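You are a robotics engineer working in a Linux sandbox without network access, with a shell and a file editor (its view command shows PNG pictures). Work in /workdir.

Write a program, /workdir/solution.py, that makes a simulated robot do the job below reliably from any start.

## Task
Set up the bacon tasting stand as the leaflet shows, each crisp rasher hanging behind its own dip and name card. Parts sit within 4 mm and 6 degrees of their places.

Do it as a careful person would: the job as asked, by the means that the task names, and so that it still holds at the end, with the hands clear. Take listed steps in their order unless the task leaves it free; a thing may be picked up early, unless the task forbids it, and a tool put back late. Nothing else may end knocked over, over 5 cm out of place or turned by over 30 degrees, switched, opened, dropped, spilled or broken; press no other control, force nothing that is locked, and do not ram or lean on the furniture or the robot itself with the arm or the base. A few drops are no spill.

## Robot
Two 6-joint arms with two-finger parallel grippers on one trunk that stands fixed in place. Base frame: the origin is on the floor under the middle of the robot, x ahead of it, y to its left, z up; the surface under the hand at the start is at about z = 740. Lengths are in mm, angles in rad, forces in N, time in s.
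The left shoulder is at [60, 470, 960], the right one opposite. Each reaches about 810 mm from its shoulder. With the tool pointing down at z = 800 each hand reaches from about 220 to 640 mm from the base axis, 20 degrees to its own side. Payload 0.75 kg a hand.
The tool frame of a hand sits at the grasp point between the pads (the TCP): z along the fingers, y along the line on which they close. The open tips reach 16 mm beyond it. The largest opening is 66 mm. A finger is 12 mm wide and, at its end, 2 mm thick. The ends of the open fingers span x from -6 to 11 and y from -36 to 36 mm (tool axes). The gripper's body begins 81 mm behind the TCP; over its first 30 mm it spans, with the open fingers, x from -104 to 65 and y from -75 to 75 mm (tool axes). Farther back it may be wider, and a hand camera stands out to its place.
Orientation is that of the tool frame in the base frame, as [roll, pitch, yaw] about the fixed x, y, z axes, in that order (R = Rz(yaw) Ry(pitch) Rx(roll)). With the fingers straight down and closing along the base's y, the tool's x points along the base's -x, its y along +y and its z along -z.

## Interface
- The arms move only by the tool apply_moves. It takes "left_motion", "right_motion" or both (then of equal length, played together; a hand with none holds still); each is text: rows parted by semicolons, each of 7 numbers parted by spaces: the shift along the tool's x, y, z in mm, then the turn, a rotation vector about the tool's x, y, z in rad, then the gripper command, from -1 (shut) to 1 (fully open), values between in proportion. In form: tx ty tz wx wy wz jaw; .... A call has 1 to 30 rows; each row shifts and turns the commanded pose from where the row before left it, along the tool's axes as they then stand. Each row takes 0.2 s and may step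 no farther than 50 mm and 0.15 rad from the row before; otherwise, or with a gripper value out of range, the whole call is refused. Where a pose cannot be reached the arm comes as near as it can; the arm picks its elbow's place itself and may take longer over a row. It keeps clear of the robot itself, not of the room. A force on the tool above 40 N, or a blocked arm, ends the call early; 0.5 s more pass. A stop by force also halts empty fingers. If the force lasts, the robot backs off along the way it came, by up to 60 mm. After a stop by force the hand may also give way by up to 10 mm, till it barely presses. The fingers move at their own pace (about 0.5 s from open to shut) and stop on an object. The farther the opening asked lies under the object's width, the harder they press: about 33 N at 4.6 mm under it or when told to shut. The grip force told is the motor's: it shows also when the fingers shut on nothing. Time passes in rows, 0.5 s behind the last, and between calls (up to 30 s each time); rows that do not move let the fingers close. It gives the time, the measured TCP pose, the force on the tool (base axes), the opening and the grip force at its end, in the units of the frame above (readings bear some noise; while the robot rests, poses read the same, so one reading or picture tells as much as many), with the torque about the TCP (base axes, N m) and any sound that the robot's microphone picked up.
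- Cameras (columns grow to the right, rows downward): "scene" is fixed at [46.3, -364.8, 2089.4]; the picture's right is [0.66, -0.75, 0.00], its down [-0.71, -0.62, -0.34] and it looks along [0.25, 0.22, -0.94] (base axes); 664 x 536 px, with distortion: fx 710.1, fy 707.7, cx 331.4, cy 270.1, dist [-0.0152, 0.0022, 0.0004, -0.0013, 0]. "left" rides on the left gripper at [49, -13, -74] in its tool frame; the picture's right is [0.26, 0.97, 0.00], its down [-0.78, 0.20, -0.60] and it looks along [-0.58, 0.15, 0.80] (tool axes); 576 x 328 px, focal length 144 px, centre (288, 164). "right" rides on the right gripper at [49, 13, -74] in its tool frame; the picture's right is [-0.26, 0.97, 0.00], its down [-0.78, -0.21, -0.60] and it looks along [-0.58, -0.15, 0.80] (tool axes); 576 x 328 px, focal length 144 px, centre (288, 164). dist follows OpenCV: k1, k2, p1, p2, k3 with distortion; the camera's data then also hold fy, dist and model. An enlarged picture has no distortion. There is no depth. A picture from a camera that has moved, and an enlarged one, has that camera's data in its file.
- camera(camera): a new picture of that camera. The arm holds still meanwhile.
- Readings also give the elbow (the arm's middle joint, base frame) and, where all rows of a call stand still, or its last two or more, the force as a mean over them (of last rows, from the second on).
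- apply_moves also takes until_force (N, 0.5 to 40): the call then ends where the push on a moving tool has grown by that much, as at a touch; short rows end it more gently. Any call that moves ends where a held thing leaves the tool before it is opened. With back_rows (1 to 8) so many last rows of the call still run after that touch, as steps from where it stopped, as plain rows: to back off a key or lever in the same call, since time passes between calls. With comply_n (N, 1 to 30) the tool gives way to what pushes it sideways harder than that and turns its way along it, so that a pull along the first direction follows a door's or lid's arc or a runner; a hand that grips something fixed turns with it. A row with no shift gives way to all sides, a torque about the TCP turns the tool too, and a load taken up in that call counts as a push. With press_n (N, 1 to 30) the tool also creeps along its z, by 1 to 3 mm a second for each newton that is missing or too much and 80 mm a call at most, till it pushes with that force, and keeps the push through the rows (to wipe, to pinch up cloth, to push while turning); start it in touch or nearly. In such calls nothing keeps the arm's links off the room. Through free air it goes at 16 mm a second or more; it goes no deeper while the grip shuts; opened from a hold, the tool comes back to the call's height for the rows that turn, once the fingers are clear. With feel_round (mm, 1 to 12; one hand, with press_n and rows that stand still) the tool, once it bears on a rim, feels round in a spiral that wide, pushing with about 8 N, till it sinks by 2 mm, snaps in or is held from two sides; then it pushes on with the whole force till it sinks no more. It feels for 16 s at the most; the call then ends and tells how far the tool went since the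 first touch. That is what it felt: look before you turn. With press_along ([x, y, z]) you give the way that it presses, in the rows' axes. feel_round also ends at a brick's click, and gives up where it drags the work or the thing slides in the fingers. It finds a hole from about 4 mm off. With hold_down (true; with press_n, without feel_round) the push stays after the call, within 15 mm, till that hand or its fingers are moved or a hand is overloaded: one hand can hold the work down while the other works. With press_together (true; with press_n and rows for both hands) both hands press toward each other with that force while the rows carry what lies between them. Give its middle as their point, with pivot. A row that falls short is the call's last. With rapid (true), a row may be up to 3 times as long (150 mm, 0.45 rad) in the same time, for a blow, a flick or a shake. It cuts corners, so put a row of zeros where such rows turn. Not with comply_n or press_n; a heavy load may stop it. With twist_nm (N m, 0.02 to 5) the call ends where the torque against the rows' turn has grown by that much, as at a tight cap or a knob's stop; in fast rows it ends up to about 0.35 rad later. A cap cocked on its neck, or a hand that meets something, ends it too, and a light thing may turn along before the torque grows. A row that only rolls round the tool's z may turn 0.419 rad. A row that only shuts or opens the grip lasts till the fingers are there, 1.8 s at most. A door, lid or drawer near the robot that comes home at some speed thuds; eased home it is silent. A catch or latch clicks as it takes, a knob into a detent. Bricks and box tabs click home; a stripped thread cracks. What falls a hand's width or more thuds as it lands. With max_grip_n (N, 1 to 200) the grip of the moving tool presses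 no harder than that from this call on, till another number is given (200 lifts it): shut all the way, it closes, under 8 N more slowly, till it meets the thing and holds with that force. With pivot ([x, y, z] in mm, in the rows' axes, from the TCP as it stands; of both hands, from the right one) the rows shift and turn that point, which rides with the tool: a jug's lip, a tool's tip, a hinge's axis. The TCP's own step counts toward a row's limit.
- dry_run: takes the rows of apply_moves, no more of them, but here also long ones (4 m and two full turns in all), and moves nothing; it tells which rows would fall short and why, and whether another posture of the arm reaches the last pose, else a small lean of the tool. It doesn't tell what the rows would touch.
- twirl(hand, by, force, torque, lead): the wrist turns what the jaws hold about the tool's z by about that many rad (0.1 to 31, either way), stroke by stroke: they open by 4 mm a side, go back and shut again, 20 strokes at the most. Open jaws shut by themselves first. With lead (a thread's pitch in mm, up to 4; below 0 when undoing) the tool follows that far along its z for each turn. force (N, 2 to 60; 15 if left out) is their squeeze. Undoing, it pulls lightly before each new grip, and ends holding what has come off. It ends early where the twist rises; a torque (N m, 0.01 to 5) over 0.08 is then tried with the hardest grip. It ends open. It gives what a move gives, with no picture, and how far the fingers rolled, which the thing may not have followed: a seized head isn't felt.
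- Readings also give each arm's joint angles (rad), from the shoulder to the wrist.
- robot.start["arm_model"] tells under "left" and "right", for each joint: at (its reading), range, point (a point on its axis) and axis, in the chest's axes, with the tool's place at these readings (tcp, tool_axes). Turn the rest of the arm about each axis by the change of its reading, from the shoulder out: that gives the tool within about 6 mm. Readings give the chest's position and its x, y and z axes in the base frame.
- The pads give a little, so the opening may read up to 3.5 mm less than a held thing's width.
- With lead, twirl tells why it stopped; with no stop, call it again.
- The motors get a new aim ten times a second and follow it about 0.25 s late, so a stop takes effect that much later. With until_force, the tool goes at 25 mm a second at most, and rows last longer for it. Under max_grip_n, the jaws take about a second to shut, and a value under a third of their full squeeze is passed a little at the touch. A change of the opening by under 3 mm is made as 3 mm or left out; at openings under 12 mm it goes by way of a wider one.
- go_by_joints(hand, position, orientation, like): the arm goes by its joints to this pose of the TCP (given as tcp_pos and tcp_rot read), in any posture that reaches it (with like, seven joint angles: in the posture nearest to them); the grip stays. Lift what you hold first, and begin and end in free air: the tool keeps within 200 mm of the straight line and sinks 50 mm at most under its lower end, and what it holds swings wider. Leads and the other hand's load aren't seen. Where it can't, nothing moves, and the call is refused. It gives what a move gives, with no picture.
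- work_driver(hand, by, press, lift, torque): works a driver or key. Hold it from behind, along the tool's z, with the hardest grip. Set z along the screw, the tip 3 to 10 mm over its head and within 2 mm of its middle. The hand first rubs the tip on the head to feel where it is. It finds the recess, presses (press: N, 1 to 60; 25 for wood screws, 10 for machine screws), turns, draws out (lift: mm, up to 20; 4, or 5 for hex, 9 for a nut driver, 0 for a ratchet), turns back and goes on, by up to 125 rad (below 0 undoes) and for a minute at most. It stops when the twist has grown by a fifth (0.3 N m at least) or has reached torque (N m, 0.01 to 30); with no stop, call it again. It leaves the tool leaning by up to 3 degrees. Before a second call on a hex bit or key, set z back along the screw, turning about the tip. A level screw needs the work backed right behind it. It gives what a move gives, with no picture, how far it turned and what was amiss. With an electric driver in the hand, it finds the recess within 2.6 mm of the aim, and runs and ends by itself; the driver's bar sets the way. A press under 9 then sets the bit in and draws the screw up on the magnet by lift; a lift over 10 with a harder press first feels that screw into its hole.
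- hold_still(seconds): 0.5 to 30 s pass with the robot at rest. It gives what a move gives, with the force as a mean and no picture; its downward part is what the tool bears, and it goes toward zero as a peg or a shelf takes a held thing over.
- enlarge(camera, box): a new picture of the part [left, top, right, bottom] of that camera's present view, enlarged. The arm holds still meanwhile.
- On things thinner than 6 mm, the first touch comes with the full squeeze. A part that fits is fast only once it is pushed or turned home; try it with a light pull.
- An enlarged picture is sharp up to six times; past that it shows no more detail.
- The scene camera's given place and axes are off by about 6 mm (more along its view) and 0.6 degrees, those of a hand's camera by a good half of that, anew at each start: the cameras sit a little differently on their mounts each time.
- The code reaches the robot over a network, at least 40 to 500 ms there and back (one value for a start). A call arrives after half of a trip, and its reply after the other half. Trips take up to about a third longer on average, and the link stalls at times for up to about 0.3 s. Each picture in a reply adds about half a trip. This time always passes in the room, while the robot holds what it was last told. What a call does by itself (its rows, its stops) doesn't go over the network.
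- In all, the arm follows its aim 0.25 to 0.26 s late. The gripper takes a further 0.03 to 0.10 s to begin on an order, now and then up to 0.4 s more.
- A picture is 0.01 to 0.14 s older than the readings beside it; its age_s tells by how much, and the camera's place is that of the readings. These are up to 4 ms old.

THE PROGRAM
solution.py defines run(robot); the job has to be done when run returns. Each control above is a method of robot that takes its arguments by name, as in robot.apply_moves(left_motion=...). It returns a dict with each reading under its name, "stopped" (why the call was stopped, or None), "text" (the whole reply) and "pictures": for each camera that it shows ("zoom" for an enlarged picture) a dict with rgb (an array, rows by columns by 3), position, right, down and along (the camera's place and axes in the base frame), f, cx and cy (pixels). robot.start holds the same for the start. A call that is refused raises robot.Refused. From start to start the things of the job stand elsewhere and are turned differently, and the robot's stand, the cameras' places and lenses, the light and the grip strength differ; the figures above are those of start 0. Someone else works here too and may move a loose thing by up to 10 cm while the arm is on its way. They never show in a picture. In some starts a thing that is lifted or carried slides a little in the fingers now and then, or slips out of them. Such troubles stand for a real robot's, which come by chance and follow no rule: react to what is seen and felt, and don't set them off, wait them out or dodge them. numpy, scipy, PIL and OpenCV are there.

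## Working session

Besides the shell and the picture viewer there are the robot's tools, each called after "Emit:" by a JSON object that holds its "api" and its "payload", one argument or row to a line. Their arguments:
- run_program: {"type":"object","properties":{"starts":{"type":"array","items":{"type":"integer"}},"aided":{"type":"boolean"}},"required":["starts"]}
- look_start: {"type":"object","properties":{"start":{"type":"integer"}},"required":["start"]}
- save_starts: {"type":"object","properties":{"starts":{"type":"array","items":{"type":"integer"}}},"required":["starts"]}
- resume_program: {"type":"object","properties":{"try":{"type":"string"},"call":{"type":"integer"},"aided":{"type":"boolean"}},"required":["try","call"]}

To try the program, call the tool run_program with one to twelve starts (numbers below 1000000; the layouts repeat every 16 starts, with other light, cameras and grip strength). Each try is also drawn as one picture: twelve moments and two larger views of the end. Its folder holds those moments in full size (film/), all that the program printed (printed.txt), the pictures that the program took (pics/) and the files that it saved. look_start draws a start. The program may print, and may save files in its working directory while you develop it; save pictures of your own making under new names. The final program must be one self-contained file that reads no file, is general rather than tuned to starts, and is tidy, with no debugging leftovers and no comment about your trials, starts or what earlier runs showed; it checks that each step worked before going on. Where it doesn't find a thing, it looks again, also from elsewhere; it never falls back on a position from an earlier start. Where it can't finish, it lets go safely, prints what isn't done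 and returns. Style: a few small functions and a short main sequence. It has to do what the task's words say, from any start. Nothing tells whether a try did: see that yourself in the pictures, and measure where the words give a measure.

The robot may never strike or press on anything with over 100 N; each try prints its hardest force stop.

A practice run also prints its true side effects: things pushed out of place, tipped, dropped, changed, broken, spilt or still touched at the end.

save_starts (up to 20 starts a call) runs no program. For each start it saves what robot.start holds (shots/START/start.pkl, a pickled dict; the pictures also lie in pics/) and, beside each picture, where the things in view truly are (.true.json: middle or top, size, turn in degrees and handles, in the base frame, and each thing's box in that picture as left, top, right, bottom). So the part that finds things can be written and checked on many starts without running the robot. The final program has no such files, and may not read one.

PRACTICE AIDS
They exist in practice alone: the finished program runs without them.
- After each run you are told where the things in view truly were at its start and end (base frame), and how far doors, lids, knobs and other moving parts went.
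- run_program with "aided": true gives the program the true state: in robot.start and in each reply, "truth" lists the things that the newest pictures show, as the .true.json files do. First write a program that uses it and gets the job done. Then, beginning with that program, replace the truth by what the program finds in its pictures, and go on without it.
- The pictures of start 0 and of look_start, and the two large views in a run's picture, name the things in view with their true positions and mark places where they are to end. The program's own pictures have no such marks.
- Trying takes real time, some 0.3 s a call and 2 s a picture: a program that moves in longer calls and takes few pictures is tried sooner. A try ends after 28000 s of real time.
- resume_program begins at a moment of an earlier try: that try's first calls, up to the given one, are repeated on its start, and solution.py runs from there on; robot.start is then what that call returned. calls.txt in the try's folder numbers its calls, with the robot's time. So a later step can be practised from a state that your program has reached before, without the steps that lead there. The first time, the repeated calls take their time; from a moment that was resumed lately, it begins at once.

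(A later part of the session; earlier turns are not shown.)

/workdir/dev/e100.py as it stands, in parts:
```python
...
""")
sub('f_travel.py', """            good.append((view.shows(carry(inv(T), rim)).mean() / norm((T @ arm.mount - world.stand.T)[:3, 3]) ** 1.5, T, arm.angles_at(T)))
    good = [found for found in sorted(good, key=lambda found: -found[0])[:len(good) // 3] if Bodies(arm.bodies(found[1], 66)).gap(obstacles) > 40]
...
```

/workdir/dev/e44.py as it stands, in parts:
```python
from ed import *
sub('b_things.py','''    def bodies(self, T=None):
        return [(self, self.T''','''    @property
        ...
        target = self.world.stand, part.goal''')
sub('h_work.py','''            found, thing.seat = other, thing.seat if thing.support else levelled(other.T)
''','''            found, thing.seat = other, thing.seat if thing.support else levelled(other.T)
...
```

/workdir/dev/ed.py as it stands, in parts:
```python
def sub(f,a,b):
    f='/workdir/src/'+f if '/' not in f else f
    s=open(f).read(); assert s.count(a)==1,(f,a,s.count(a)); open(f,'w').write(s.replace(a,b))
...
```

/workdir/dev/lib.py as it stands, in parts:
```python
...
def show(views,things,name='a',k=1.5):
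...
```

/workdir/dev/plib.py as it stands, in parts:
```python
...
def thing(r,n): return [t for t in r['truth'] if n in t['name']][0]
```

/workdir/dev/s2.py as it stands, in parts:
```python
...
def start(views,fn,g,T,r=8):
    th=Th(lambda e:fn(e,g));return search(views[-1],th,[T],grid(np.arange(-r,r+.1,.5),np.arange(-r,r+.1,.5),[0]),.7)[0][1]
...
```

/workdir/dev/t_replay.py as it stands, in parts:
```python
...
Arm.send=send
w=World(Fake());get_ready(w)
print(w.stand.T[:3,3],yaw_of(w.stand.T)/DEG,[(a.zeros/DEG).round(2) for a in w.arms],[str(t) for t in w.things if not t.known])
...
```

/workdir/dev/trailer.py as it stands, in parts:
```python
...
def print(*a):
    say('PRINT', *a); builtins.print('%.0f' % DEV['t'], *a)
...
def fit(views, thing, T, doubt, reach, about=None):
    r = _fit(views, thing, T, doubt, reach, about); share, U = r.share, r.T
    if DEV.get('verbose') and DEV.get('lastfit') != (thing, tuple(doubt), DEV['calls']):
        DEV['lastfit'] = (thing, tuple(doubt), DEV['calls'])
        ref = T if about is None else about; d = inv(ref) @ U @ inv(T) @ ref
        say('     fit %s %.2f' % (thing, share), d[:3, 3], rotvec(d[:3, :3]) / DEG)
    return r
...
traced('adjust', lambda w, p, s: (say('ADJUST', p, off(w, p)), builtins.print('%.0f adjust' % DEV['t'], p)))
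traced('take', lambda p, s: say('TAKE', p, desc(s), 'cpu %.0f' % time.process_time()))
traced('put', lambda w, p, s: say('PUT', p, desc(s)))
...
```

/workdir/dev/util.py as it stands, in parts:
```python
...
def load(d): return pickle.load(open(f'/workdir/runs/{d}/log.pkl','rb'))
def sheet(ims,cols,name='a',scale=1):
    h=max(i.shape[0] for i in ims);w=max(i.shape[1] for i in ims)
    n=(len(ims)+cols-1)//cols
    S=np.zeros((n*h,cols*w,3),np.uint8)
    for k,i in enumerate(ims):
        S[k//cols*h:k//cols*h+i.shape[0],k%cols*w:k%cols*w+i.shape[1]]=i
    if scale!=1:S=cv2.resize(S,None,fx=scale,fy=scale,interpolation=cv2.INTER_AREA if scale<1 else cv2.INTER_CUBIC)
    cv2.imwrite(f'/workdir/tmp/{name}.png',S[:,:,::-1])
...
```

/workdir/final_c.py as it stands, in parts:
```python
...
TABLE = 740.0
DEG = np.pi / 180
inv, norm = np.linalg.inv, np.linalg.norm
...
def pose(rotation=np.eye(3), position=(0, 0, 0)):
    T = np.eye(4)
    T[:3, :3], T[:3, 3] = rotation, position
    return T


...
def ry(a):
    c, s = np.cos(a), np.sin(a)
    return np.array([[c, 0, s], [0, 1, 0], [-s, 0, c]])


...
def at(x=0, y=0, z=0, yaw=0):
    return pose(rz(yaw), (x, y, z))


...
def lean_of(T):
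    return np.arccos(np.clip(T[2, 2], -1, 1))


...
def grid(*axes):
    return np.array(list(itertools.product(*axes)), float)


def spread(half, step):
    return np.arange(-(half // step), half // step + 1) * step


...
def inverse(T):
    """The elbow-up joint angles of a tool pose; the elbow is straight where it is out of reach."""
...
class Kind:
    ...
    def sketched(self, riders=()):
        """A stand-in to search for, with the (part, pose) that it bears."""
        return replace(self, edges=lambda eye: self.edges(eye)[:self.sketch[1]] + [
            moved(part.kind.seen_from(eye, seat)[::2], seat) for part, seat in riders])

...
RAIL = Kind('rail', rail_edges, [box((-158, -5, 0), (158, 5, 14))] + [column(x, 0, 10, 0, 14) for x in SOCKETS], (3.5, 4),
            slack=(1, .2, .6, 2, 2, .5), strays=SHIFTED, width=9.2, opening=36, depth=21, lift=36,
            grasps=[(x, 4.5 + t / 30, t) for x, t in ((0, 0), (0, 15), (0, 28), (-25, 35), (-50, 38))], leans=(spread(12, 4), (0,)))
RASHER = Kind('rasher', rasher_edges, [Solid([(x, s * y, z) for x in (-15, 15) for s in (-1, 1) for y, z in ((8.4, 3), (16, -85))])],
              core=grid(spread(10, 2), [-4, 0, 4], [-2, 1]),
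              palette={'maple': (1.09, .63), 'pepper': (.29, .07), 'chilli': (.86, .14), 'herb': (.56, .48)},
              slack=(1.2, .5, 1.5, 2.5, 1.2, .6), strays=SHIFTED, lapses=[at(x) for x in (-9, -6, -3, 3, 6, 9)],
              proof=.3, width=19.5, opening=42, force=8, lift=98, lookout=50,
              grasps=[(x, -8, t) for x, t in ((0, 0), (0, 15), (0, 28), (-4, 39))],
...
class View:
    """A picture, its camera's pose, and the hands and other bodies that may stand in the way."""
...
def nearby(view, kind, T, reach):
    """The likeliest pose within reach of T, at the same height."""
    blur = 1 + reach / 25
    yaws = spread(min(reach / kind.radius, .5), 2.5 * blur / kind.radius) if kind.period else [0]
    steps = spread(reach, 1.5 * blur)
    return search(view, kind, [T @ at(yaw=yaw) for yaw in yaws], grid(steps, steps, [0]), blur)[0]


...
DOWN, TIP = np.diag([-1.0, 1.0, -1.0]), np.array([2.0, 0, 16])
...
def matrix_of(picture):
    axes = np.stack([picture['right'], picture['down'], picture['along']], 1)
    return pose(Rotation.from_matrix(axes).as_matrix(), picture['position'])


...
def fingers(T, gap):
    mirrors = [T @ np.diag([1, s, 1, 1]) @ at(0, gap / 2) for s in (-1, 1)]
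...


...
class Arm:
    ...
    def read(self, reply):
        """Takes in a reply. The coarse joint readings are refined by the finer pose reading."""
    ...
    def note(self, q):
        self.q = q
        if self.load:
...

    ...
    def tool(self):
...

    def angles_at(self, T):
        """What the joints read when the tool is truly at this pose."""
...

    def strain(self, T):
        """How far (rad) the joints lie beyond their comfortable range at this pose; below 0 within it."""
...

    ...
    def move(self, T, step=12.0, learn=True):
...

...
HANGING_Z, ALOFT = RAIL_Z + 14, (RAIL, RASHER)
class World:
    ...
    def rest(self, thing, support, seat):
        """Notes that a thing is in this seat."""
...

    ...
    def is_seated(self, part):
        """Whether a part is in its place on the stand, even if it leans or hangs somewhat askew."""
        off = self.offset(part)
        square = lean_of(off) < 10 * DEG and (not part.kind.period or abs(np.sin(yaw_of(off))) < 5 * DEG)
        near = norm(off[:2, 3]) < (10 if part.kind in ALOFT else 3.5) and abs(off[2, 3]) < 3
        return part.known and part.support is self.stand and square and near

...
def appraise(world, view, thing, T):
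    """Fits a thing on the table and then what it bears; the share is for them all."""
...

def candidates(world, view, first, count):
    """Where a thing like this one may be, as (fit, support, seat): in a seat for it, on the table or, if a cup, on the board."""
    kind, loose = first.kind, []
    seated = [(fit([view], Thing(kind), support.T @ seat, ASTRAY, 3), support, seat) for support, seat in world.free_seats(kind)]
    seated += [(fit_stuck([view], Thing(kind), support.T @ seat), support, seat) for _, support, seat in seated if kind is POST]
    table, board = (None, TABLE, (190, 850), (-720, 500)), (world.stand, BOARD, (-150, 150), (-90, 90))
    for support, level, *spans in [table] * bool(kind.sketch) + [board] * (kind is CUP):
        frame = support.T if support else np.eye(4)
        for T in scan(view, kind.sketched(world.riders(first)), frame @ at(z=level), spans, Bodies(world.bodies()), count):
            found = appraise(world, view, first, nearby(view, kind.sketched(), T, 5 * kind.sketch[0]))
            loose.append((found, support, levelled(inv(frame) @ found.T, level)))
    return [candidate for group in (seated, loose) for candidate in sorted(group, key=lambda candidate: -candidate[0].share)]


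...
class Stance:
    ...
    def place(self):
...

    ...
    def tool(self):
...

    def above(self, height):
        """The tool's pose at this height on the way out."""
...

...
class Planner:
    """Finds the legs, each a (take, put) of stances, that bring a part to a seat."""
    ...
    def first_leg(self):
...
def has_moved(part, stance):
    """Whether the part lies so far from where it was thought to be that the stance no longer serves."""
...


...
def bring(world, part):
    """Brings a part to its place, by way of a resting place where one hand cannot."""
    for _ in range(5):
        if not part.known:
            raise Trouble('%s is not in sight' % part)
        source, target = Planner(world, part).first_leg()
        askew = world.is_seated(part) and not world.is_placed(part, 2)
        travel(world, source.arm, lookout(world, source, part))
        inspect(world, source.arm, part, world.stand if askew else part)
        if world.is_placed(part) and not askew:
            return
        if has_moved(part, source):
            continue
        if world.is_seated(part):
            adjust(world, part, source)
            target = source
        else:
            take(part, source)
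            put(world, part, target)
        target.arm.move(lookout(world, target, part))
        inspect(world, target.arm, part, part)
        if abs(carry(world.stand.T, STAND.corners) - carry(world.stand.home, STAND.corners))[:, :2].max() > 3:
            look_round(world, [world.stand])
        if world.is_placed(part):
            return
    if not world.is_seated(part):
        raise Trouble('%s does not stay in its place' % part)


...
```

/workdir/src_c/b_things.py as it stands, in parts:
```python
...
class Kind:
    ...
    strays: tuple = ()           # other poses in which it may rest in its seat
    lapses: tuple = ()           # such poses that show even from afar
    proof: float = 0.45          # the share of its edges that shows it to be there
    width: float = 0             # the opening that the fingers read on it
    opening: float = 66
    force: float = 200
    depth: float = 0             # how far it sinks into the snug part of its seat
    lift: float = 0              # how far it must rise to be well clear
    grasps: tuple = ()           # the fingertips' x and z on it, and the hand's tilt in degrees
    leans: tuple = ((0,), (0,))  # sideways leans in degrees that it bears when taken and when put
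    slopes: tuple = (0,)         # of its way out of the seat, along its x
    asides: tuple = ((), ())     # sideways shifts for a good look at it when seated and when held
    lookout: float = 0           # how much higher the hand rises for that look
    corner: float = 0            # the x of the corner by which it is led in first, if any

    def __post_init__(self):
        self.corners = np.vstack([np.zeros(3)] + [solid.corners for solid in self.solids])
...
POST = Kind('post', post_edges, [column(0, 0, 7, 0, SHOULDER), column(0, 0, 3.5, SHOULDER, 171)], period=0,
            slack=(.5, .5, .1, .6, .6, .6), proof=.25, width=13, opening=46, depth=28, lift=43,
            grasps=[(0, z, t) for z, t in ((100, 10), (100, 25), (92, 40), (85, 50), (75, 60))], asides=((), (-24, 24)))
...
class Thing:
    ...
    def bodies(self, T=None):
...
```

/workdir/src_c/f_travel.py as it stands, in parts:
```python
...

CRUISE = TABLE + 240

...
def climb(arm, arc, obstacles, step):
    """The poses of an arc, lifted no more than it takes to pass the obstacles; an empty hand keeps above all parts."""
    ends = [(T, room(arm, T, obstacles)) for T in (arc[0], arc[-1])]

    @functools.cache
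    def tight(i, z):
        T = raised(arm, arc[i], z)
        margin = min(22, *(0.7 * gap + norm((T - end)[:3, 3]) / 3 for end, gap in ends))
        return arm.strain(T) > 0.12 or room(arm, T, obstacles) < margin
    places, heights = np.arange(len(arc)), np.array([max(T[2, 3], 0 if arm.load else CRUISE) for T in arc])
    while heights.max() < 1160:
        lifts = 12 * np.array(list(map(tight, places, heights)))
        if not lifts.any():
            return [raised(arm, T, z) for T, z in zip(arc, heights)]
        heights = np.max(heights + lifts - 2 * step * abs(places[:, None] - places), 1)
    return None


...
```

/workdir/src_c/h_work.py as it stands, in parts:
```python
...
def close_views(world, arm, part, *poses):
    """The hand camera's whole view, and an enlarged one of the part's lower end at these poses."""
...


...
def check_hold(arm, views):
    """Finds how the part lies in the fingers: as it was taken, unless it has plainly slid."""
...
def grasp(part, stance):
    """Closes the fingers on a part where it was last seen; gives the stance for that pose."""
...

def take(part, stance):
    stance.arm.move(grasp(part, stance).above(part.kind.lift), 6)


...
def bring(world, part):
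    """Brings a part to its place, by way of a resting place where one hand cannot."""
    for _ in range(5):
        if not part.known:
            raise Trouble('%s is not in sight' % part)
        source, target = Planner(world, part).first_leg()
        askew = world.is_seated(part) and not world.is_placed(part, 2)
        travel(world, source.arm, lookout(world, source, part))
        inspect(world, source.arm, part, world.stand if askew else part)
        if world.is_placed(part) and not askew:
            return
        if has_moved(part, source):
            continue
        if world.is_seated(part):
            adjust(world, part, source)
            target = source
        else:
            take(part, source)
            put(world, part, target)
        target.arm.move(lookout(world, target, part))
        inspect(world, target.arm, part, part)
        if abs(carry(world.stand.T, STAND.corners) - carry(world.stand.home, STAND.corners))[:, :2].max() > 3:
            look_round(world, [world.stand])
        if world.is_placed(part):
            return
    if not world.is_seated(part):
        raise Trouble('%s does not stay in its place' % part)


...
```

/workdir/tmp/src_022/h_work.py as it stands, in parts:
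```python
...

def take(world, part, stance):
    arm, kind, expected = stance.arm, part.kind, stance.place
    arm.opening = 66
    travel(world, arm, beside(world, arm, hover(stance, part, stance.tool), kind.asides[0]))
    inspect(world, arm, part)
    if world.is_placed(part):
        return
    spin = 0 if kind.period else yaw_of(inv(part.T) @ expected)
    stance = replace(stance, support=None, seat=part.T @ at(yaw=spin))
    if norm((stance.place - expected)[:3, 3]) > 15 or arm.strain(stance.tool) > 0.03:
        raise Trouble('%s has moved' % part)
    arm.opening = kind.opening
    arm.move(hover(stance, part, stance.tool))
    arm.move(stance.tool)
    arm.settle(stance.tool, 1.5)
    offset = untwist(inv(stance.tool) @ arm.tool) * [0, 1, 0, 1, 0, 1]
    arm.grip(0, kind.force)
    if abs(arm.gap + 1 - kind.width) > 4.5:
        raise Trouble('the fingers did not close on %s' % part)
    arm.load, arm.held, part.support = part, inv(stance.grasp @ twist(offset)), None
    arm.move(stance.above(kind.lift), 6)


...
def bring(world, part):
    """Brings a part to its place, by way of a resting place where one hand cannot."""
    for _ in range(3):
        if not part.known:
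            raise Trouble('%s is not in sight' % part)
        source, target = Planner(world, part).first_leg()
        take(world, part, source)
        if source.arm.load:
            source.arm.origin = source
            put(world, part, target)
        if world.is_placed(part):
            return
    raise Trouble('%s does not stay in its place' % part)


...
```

View /workdir/tmp/a.png

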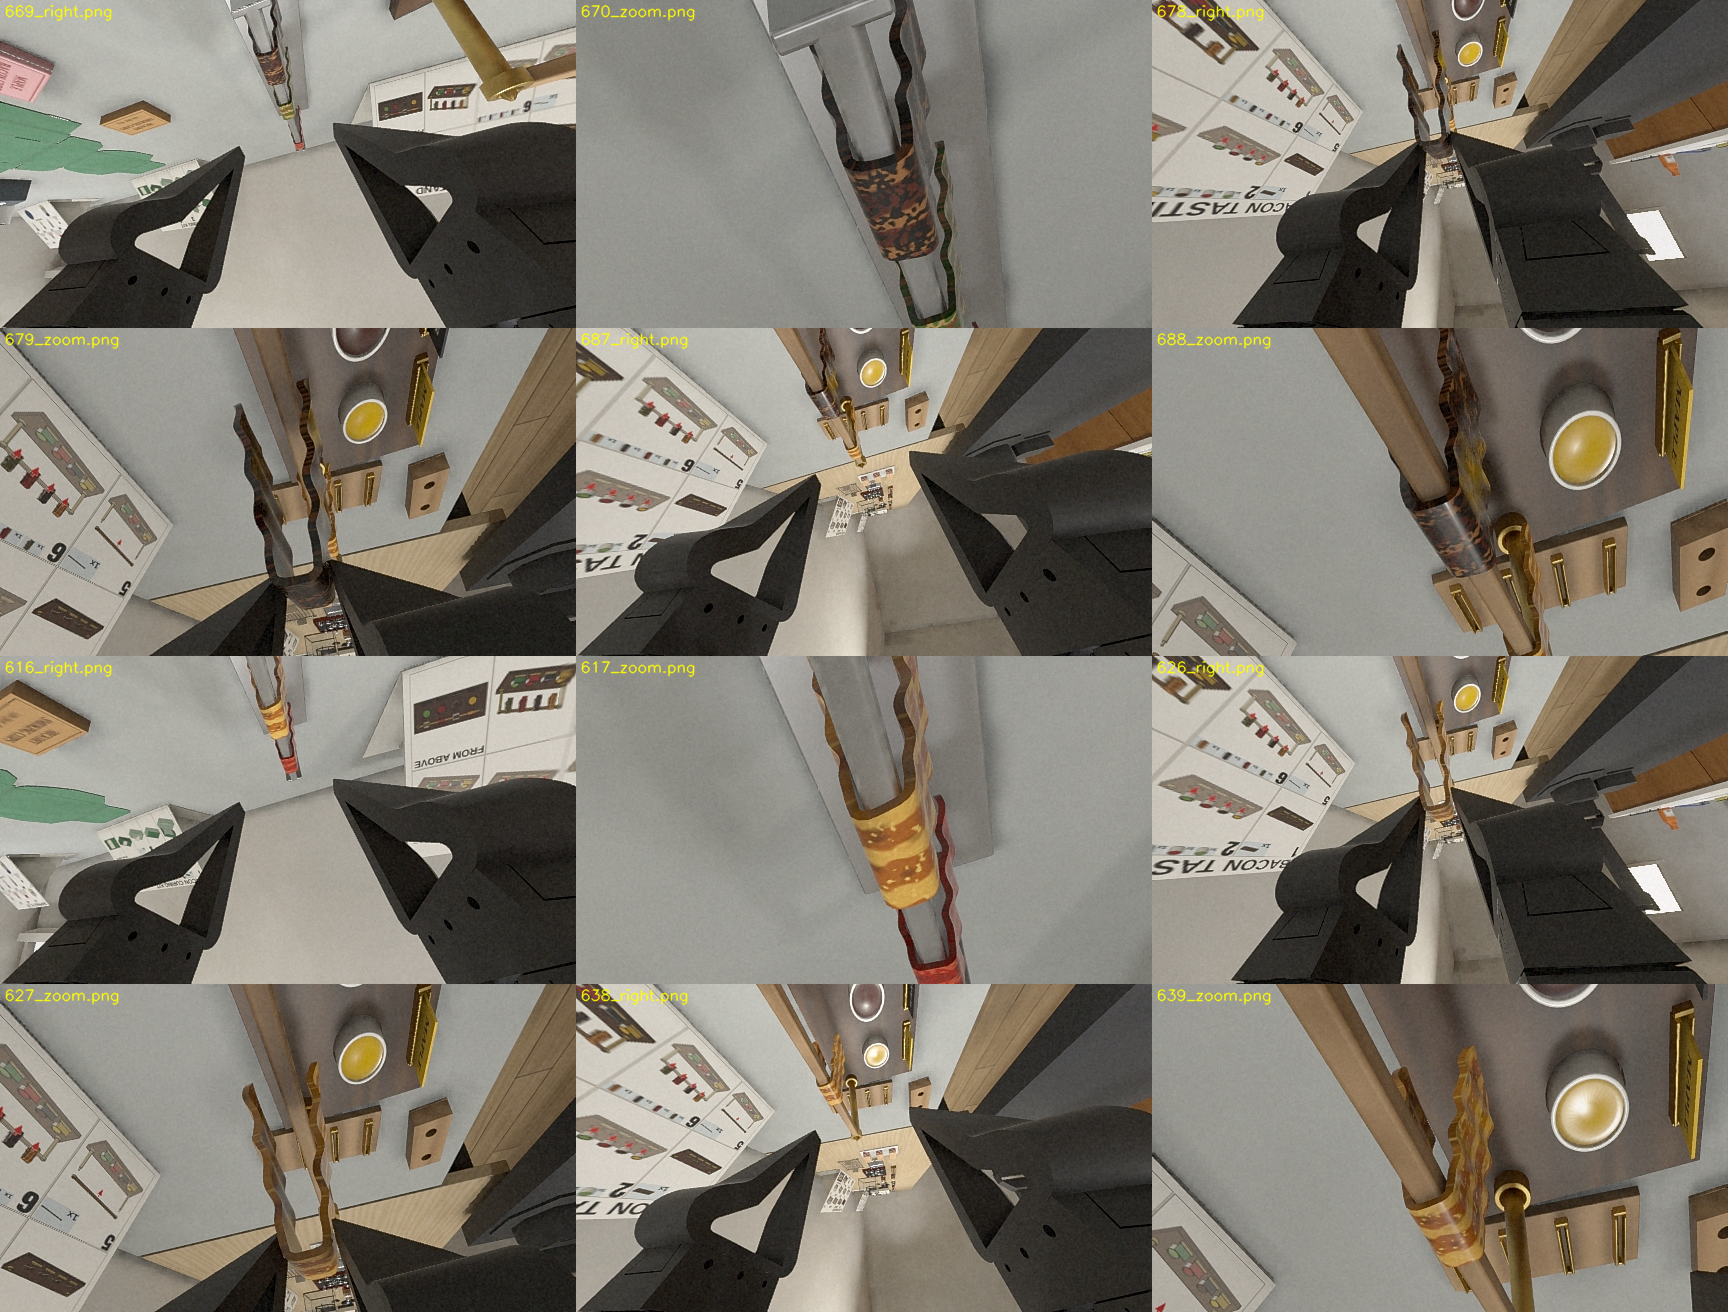

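```bash
cd /workdir && cat dev/check.py; cat > tmp/ends44.txt <<'EOF'
122 : walnut tasting stand middle [488.0, -68.0, 758.0], turned -88.0 degrees; brass post middle [544.0, -235.0, 833.0], turned -140.0 degrees; brass post middle [531.0, 101.0, 833.0], turned -77.0 degrees; bacon rail middle [538.0, -66.0, 905.0], turned -88.0 degrees; crisp maple rasher middle [534.0, 55.0, 871.0], turned 91.0 degrees; mustard cup middle [472.0, 50.0, 766.0], turned -58.0 degrees; maple name card middle [416.0, 49.0, 784.0], turned -88.0 degrees; crisp pepper rasher middle [537.0, -38.0, 871.0], turned 92.0 degrees; barbecue sauce cup middle [475.0, -28.0, 766.0], turned -14.0 degrees; pepper name card middle [419.0, -32.0, 784.0], turned -88.0 degrees; crisp chilli rasher middle [538.0, -107.0, 871.0], turned 91.0 degrees; ketchup cup middle [477.0, -109.0, 766.0], turned 15.0 degrees; chilli name card middle [422.0, -112.0, 784.0], turned -88.0 degrees; crisp herb rasher middle [542.0, -184.0, 871.0], turned 91.0 degrees; herb dip cup middle [480.0, -189.0, 766.0], turned -13.0 degrees; herb name card middle [425.0, -192.0, 784.0], turned -88.0 degrees
124 : walnut tasting stand middle [441.0, -215.0, 758.0], turned -93.0 degrees; brass post middle [482.0, -386.0, 833.0], turned -46.0 degrees; brass post middle [501.0, -50.0, 833.0], turned -151.0 degrees; bacon rail middle [491.0, -218.0, 905.0], turned 87.0 degrees; crisp maple rasher middle [484.0, -340.0, 871.0], turned 85.0 degrees; mustard cup middle [436.0, -96.0, 766.0], turned 128.0 degrees; maple name card middle [380.0, -90.0, 784.0], turned -93.0 degrees; crisp pepper rasher middle [488.0, -259.0, 871.0], turned 86.0 degrees; barbecue sauce cup middle [433.0, -174.0, 766.0], turned -4.0 degrees; pepper name card middle [376.0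, -170.0, 784.0], turned -94.0 degrees; crisp chilli rasher middle [492.0, -179.0, 871.0], turned 86.0 degrees; ketchup cup middle [427.0, -254.0, 766.0], turned 151.0 degrees; chilli name card middle [372.0, -250.0, 784.0], turned -94.0 degrees; crisp herb rasher middle [497.0, -98.0, 871.0], turned 86.0 degrees; herb dip cup middle [422.0, -334.0, 766.0], turned 0.0 degrees; herb name card middle [367.0, -332.0, 784.0], turned -94.0 degrees
125 : walnut tasting stand middle [446.0, -115.0, 758.0], turned -88.0 degrees; brass post middle [502.0, -281.0, 833.0], turned -136.0 degrees; brass post middle [490.0, 55.0, 833.0], turned -67.0 degrees; bacon rail middle [496.0, -113.0, 905.0], turned -88.0 degrees; crisp maple rasher middle [493.0, 8.0, 871.0], turned 92.0 degrees; mustard cup middle [431.0, 4.0, 766.0], turned 150.0 degrees; maple name card middle [374.0, 2.0, 784.0], turned -88.0 degrees; crisp pepper rasher middle [495.0, -74.0, 871.0], turned 92.0 degrees; barbecue sauce cup middle [433.0, -76.0, 766.0], turned 172.0 degrees; pepper name card middle [376.0, -76.0, 784.0], turned -88.0 degrees; crisp chilli rasher middle [498.0, -153.0, 871.0], turned 91.0 degrees; ketchup cup middle [437.0, -156.0, 766.0], turned 132.0 degrees; chilli name card middle [379.0, -158.0, 784.0], turned -88.0 degrees; crisp herb rasher middle [500.0, -234.0, 871.0], turned 90.0 degrees; herb dip cup middle [439.0, -235.0, 766.0], turned -43.0 degrees; herb name card middle [383.0, -238.0, 784.0], turned -88.0 degrees
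133 : walnut tasting stand middle [465.0, -71.0, 758.0], turned -86.0 degrees; brass post middle [527.0, -235.0, 833.0], turned -78.0 degrees; brass post middle [503.0, 100.0, 833.0], turned -88.0 degrees; bacon rail middle [515.0, -68.0, 905.0], turned -86.0 degrees; crisp maple rasher middle [506.0, 51.0, 871.0], turned 94.0 degrees; mustard cup middle [445.0, 47.0, 766.0], turned 98.0 degrees; maple name card middle [389.0, 44.0, 784.0], turned -86.0 degrees; crisp pepper rasher middle [513.0, -30.0, 871.0], turned 93.0 degrees; barbecue sauce cup middle [449.0, -32.0, 766.0], turned -173.0 degrees; pepper name card middle [394.0, -35.0, 784.0], turned -86.0 degrees; crisp chilli rasher middle [518.0, -107.0, 871.0], turned 93.0 degrees; ketchup cup middle [456.0, -113.0, 766.0], turned -33.0 degrees; chilli name card middle [400.0, -116.0, 784.0], turned -86.0 degrees; crisp herb rasher middle [524.0, -198.0, 871.0], turned 93.0 degrees; herb dip cup middle [462.0, -191.0, 766.0], turned 42.0 degrees; herb name card middle [406.0, -196.0, 784.0], turned -86.0 degrees
EOF
python dev/check.py < tmp/ends44.txt; ls runs/044_start133/pics | grep png | tail -30 | tr '\n' ' '; echo;  ls runs/044_start124/pics | grep png | tail -30 | tr '\n' ' '
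```

```text
import re,sys,numpy as np
G={'maple':-120,'mustard':-120,'pepper':-40,'barbecue':-40,'chilli':40,'ketchup':40,'herb':120}
for line in sys.stdin:
    it=[(n.strip(),np.array(eval(p)),float(a)) for n,p,a in re.findall(r'([a-z ]+) middle (\[.*?\]), turned (-?[\d.]+)',line)]
    if not it:continue
    s=it[0];best=None
    for dyaw in np.arange(-.5,.51,.05):
        a=np.radians(s[2]+dyaw);R=np.array([[np.cos(a),np.sin(a)],[-np.sin(a),np.cos(a)]]);out=[]
        for n,p,t in it[1:]:
            q=R@(p-s[1])[:2];x=next((v for k,v in G.items() if k in n),0)
            g={'post':(np.sign(q[0])*168,50,833),'rail':(0,50,905),'rasher':(x,50,871),'cup':(x,-12,766),'card':(x,-68,784)}[n.split()[-1]]
            out.append((n,np.linalg.norm(np.r_[q,p[2]]-g),0 if n.split()[-1] in('post','cup') else abs((t-s[2]+90)%180-90)))
        c=sum(o[1]**2 for o in out if 'post' in o[0])
        if best is None or c<best[0]:best=c,out
    o=best[1];w=max(o,key=lambda x:x[1]);v=max(o,key=lambda x:x[2]);print(line[:4],len(o),'parts; worst %.1f mm (%s), %.0f deg (%s)'%(w[1],w[0],v[2],v[0]))
122  15 parts; worst 11.9 mm (crisp pepper rasher), 1 deg (crisp maple rasher)
124  15 parts; worst 242.4 mm (crisp maple rasher), 2 deg (crisp maple rasher)
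125  15 parts; worst 1.8 mm (crisp maple rasher), 2 deg (crisp herb rasher)
133  15 parts; worst 10.9 mm (crisp herb rasher), 1 deg (crisp pepper rasher)
602_right.png 603_zoom.png 612_right.png 613_zoom.png 629_right.png 630_zoom.png 633_right.png 634_zoom.png 642_right.png 643_zoom.png 658_right.png 659_zoom.png 661_right.png 662_zoom.png 671_right.png 672_zoom.png 685_right.png 686_zoom.png 689_zoom.png 690_zoom.png 693_right.png 694_zoom.png 697_zoom.png 698_zoom.png 702_right.png 703_zoom.png 706_zoom.png 707_zoom.png 710_right.png 711_zoom.png 
505_right.png 506_zoom.png 509_zoom.png 510_zoom.png 513_right.png 514_zoom.png 521_right.png 522_zoom.png 534_right.png 535_zoom.png 537_right.png 538_zoom.png 546_right.png 547_zoom.png 559_right.png 560_zoom.png 562_right.png 563_zoom.png 571_right.png 572_zoom.png 581_right.png 582_zoom.png 584_right.png 585_zoom.png 592_right.png 593_zoom.png 602_right.png 603_zoom.png 606_zoom.png 607_zoom.png 
```

Emit:
{"api": "save_starts", "payload": {
  "starts": [122,123,124,133]
}}

```text
shots/122: start.pkl, pics/000_scene.true.json, pics/000_right.true.json, pics/000_left.true.json
shots/123: start.pkl, pics/000_scene.true.json, pics/000_right.true.json, pics/000_left.true.json
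shots/124: start.pkl, pics/000_scene.true.json, pics/000_right.true.json, pics/000_left.true.json
shots/133: start.pkl, pics/000_scene.true.json, pics/000_right.true.json, pics/000_left.true.json
```

```bash
cd /workdir/dev && nproc && sed -i 's/^w=World(Fake());get_ready(w)/_sv=survey\ndef survey(world,view,things):\n    before=[str(t) for t in things if t.known];_rest=world.rest;_sv(world,view,things);print("survey",[(str(t),t.known,round(yaw_of(t.T)\/DEG),t.T[:2,3].round()) for t in world.fixtures+world.steps[4]])\n_sp=spot\ndef spot(world,view,things):print("spot",[str(t) for t in things]);_sp(world,view,things)\nw=World(Fake());get_ready(w)/' t_replay.py && for s in 122 123 124 133; do (OMP_NUM_THREADS=1 python t_replay.py 044_start$s $s > ../tmp/replay_$s.txt 2>&1 &) ; done; sleep 80; cat ../tmp/replay_124.txt; tail -n1 ../tmp/replay_1{22,23,33}.txt
```

```text
2
==> ../tmp/replay_122.txt <==

==> ../tmp/replay_123.txt <==

==> ../tmp/replay_133.txt <==
```

```bash
cd /workdir/dev && sleep 45; cat ../tmp/replay_124.txt | cut -c1-900; tail -n1 ../tmp/replay_1{22,23,33}.txt; pgrep -f t_replay | wc -l
```

```text
[ 442.39 -216.98  740.  ] -93.35728388924532 [array([-0.35,  0.77, -0.35,  0.49, -0.59,  1.54]), array([ 0.07,  0.5 ,  0.08, -0.81, -0.07, -3.02])] []
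==> ../tmp/replay_122.txt <==
[489.02 -71.49 740.  ] -88.05152750609936 [array([-0.1 ,  0.48, -0.11, -0.06, -0.01, -2.51]), array([ 1.13,  0.54,  0.17, -4.3 , -0.16, -0.81])] []

==> ../tmp/replay_123.txt <==
[ 396.11 -166.1   740.  ] -94.1228331070903 [array([ 0.13,  0.34, -0.21, -1.05,  0.98, -0.46]), array([-0.5 ,  0.06,  0.06,  1.17,  1.22, -1.78])] []

==> ../tmp/replay_133.txt <==
[460.9  -75.83 740.  ] -86.55580460711735 [array([-0.29,  0.16, -0.12, -1.34, -1.1 , -0.35]), array([-1.26,  0.39, -0.15,  1.64,  3.59,  0.91])] []
0
```

```bash
cd /workdir/dev && python - <<'EOF'
import numpy as np
exec(open('cal_124.txt').read())
for T,seat,sup in CAL['things'][:5]+CAL['things'][-4:]:
    T=np.array(T);print(T[:3,3].round(),np.degrees(np.arctan2(T[1,0],T[0,0])).round(),np.array(seat)[:3,3].round(),sup)
EOF
cat > t_124.py <<'EOF'
import lib
from lib import *
import json
run_='044_start124'
files=[f for f in sorted(glob.glob(f'/workdir/runs/{run_}/pics/*.png')) if not f.split('/')[-1].startswith('000')]
print([f.split('/')[-1] for f in files[:100]])
EOF
python t_124.py
```

```text
[ 442. -217.  740.] -93.0 [ 442. -217.  740.] None
[ 654. -276.  740.] -109.0 [ 654. -276.  740.] None
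[433.  44. 740.] 92.0 [433.  44. 740.] None
[250. -36. 740.] 72.0 [250. -36. 740.] None
[ 354. -575.  740.] 170.0 [ 354. -575.  740.] None
[ 324. -570.  856.] 170.0 [ 31.   0. 116.] 4
[ 446. -591.  856.] 170.0 [-93.   0. 116.] 4
[ 263. -559.  856.] 170.0 [ 93.   0. 116.] 4
[ 385. -581.  856.] 170.0 [-31.   0. 116.] 4
['007_zoom.png', '008_zoom.png', '009_zoom.png', '010_zoom.png', '011_zoom.png', '013_zoom.png', '014_zoom.png', '015_zoom.png', '016_zoom.png', '020_zoom.png', '021_left.png', '023_zoom.png', '024_zoom.png', '028_left.png', '029_zoom.png', '030_zoom.png', '033_left.png', '034_zoom.png', '035_zoom.png', '039_left.png', '040_zoom.png', '041_zoom.png', '044_left.png', '045_zoom.png', '046_zoom.png', '049_left.png', '050_zoom.png', '051_zoom.png', '055_left.png', '056_zoom.png', '057_zoom.png', '060_left.png', '061_zoom.png', '062_zoom.png', '063_zoom.png', '070_zoom.png', '071_right.png', '072_zoom.png', '074_zoom.png', '076_right.png', '077_zoom.png', '079_zoom.png', '083_right.png', '084_zoom.png', '085_zoom.png', '089_right.png', '090_zoom.png', '091_zoom.png', '095_right.png', '096_zoom.png', '097_zoom.png', '101_right.png', '102_zoom.png', '103_zoom.png', '105_right.png', '106_zoom.png', '107_zoom.png', '110_right.png', '111_zoom.png', '112_zoom.png', '116_zoom.png', '117_zoom.png', '118_zoom.png', '119_zoom.png', '124_right.png', '125_zoom.png', '136_right.png', '137_zoom.png', '147_right.png', '148_zoom.png', '156_left.png', '157_zoom.png', '166_left.png', '167_zoom.png', '177_left.png', '178_zoom.png', '186_right.png', '187_zoom.png', '195_right.png', '196_zoom.png', '210_right.png', '211_zoom.png', '217_left.png', '218_zoom.png', '225_left.png', '226_zoom.png', '239_left.png', '240_zoom.png', '247_right.png', '248_zoom.png', '256_right.png', '257_zoom.png',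 '269_right.png', '270_zoom.png', '276_left.png', '277_zoom.png', '285_left.png', '286_zoom.png', '293_left.png', '294_zoom.png']
```

```bash
cd /workdir/dev && cat ed.py && cat > e45.py <<'EOF'
from ed import *
sub('e_world', """            found = appraise(world, view, first, nearby(view, kind.sketched(), T, 5 * kind.sketch[0]))
""", """            found = appraise(world, view, first, facing(nearby(view, kind.sketched(), T, 5 * kind.sketch[0]), first))
""")
sub('e_world', """def candidates(world, view, first, count):""", '''def facing(T, thing):
    """Of two poses that look alike, the one nearer to how the thing last faced, so that what it bears keeps its order."""
    return T @ at(yaw=np.pi) if thing.kind.period == 180 and T[:3, 0] @ thing.T[:3, 0] < 0 else T


def candidates(world, view, first, count):''')
sub('e_world', "(10 if part.kind in ALOFT else 3.5)", "{RASHER: 24, RAIL: 10}.get(part.kind, 3.5)")
sub('b_things', "lapses=[at(x) for x in (-9, -6, -3, 3, 6, 9)]", "lapses=[at(x) for x in spread(18, 3) if x]")
sub('h_work', "        if has_moved(part, source):", "        if has_moved(part, source) and not askew:")
EOF
python e45.py; ls ../runs/*/v*_review.pkl | wc -l; cat t_rs.py | head -30
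```

```text
def sub(f,a,b):
    f='/workdir/src/'+f if '/' not in f else f
    s=open(f).read(); assert s.count(a)==1,(f,a,s.count(a)); open(f,'w').write(s.replace(a,b))
def swap(f,a,b,new):
    f='/workdir/src/'+f
    s=open(f).read(); i=s.index(a); j=s.index(b,i) if b else len(s); open(f,'w').write(s[:i]+new+s[j:])
184
from lib import *
import re,os,sys
ims=[]
def rectify(v,T,s=4):
    end=np.sign(carry(inv(T),v.T[:3,3])[0])
    Y,Z=np.meshgrid(np.arange(-24,24,1/s),np.arange(8,-96,-1/s))
    P=np.stack([0*Y+15*end,Y*end,Z],-1).reshape(-1,3)
    im=gam(np.clip(sample(v.rgb,v.pixels(carry(T,P)).reshape(*Y.shape,2),cv2.INTER_CUBIC),0,255),.6)
    for z in range(0,-91,-10):
        for y in (-15,-10,0,10,15):cv2.circle(im,((y+24)*s,(8-z)*s),1,(0,255,0),-1)
    return im
runs=sorted(glob.glob('/workdir/runs/03[346]_*'))[-9:]
rows=[]
for fl in COLUMNS:
    k=0
    for run in runs:
        fs=sorted(glob.glob(f'{run}/v*_aim_{fl}_rasher.pkl'))
        if not fs or k>=9:continue
        views,things,truth=saved(os.path.basename(run),int(os.path.basename(fs[0])[1:4]))
        part=next(t for t in things if t.kind is RASHER and t.label==fl)
        im=rectify(views[1],part.T);cv2.putText(im,run[-3:],(2,12),0,.45,(255,255,0),1);ims.append(im);k+=1
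    ims+=[ims[-1]*0]*(9-k)
sheet(ims,9)Traceback (most recent call last):
  File "/workdir/dev/e45.py", line 2, in <module>
    sub('e_world', """            found = appraise(world, view, first, nearby(view, kind.sketched(), T, 5 * kind.sketch[0]))
    ~~~^^^^^^^^^^^^^^^^^^^^^^^^^^^^^^^^^^^^^^^^^^^^^^^^^^^^^^^^^^^^^^^^^^^^^^^^^^^^^^^^^^^^^^^^^^^^^^^^^^^^^^^^^^^^^^^^^^^^^
    """, """            found = appraise(world, view, first, facing(nearby(view, kind.sketched(), T, 5 * kind.sketch[0]), first))
    ^^^^^^^^^^^^^^^^^^^^^^^^^^^^^^^^^^^^^^^^^^^^^^^^^^^^^^^^^^^^^^^^^^^^^^^^^^^^^^^^^^^^^^^^^^^^^^^^^^^^^^^^^^^^^^^^^^^^^^^^^^^^^
    """)
    ^^^^
  File "/workdir/dev/ed.py", line 3, in sub
    s=open(f).read(); assert s.count(a)==1,(f,a,s.count(a)); open(f,'w').write(s.replace(a,b))
      ~~~~^^^
FileNotFoundError: [Errno 2] No such file or directory: '/workdir/src/e_world'
```

```bash
cd /workdir/dev && sed -i "s/sub('\([a-z]_[a-z]*\)'/sub('\1.py'/" e45.py && cat >> e45.py <<'EOF'
sub('h_work.py', '''def take(part, stance):
    stance.arm.move(grasp(part, stance).above(part.kind.lift), 6)
''', '''def take(world, part, stance):
    """Lifts a part out of its seat. A post may slide far in the fingers, so it is lifted till it is seen to be clear."""
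    arm, lift, stance = stance.arm, part.kind.lift, grasp(part, stance)
    arm.move(stance.above(lift), 6)
    for _ in range(3 if part.kind is POST else 0):
        check_hold(arm, close_views(world, arm, part, part.T))
        short = lift - (part.T - stance.place)[2, 3]
        if short < 7:
            return
        arm.move(at(z=short) @ arm.tool, 6)
''')
sub('h_work.py', "            take(part, source)", "            take(world, part, source)")
sub('f_travel.py', '''    places, heights = np.arange(len(arc)), np.array([max(T[2, 3], 0 if arm.load else CRUISE) for T in arc])
''', '''    least = arm.load.kind.cruise if arm.load else CRUISE
    places, heights = np.arange(len(arc)), np.array([max(T[2, 3], TABLE + least) for T in arc])
''')
sub('f_travel.py', "CRUISE = TABLE + 240", "CRUISE = 240")
sub('b_things.py', '''    grasps: tuple = ()  ''', '''    cruise: float = 0            # how high over the table the hand carries it at least
    grasps: tuple = ()  ''')
sub('b_things.py', "depth=28, lift=43,", "depth=28, lift=43, cruise=190,")
EOF
python e45.py; grep -n CRUISE ../src/*.py; sed -i "s/traced('take', lambda p, s:/traced('take', lambda w, p, s:/" trailer.py
cat > rp.py <<'EOF'
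from lib import *
import json
def picture(run_,n):
    f=glob.glob(f'/workdir/runs/{run_}/pics/{n:03d}_*.png')[0]
    d=json.load(open(f[:-3]+'json'));d={k:(np.array(v) if isinstance(v,list) else v) for k,v in d.items()};d['rgb']=cv2.imread(f)[:,:,::-1];return d
class Fake:
    def __init__(s,start):s.start=pickle.load(open(f'/workdir/shots/{start}/start.pkl','rb'))
def world_of(start):
    g={};exec(open(f'cal_{start}.txt').read(),g);CAL=g['CAL'];w=World(Fake(start));w.scene_pose=np.array(CAL['scene'])
    for a,x in zip(w.arms,CAL['arms']):a.zeros,a.mount,a.footing,a.given_mount=map(np.array,x)
    for t,(T,seat,sup) in zip(w.things,CAL['things']):t.T,t.seat,t.support,t.lost=np.array(T),np.array(seat),None if sup is None else w.things[sup],False
    return w
def hand_view(w,arm,p):
    arm.note(inverse(at(*-arm.shoulder)@matrix_of(p)@inv(arm.given_mount)));return View(p,arm.tool@arm.mount,fingers(arm.tool,arm.gap),w.bodies())
EOF
cat > t_123.py <<'EOF'
from rp import *
w=world_of(123);R='044_start123';arm=w.arms[1]
for p in w.steps[0]+w.steps[1]:w.rest(p,w.stand,p.goal)
w.rest(w.posts[1],w.stand,w.posts[1].goal);part=w.posts[0]
take_,put_=Planner(w,part).first_leg();print(take_.arm.side,np.arccos(-take_.grasp[2,2])/DEG,take_.place[:3,3],take_.cost,[round(arm.strain(take_.above(h)),3) for h in (0,20,43,80)],[arm.angles_at(take_.above(h)).round(2) for h in (0,43)])
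ims=[]
for n in (526,538):
    arm.gap=13;arm.load=part;part.support=None;arm.held=inv(take_.grasp)
    views=[hand_view(w,arm,picture(R,k)) for k in (n,n+1)];about=arm.tool@at(*TIP);res=[];t=time.time()
    for pitch,drop in grid(spread(40,8),np.arange(0,70,7)):
        T=about@pose(ry(pitch*DEG))@inv(about)@part.T@at(z=-drop)
        f=fit(views,part,T,(.6,2.6,.5,4.5,.5,4.5),6.5,about);res.append((round(f.share,2),pitch,drop,f.T))
    res.sort(key=lambda r:-r[0]);print([r[:3] for r in res[:6]],[r[:3] for r in res if r[1]==0][:2],time.time()-t)
    part.T=res[0][3];print('tips at',(inv(part.T)@about)[:3,3],'lean',lean_of(part.T)/DEG);ims+=show(views,[part],None)
sheet(ims,2)
EOF
python t_123.py
```

```text
../src/f_travel.py:5:CRUISE = 240
../src/f_travel.py:33:    least = arm.load.kind.cruise if arm.load else CRUISE
left 25.000000000000004 [212.02  79.67 744.  ] 1.0935875570664835 [np.float64(-0.317), np.float64(-0.338), np.float64(-0.356), np.float64(-0.29)] [array([ 1.47,  0.85,  0.96, -0.47,  1.29,  1.62]), array([ 1.47,  0.81,  0.89, -0.46,  1.39,  1.57])]
[(np.float64(0.7), np.float64(-24.0), np.float64(21.0)), (np.float64(0.67), np.float64(-24.0), np.float64(28.0)), (np.float64(0.67), np.float64(-24.0), np.float64(35.0)), (np.float64(0.65), np.float64(-40.0), np.float64(49.0)), (np.float64(0.62), np.float64(-40.0), np.float64(42.0)), (np.float64(0.62), np.float64(-32.0), np.float64(28.0))] [(np.float64(0.24), np.float64(0.0), np.float64(35.0)), (np.float64(0.21), np.float64(0.0), np.float64(63.0))] 3.38826584815979
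tips at [ -3.55   0.08 133.64] lean 20.32214900896107
[(np.float64(0.68), np.float64(-32.0), np.float64(28.0)), (np.float64(0.68), np.float64(-24.0), np.float64(28.0)), (np.float64(0.68), np.float64(-24.0), np.float64(35.0)), (np.float64(0.66), np.float64(-32.0), np.float64(21.0)), (np.float64(0.57), np.float64(-24.0), np.float64(14.0)), (np.float64(0.52), np.float64(-40.0), np.float64(14.0))] [(np.float64(0.16), np.float64(0.0), np.float64(14.0)), (np.float64(0.15), np.float64(0.0), np.float64(28.0))] 2.7111141681671143
tips at [ -3.68  -0.08 132.79] lean 27.89604794443025
```

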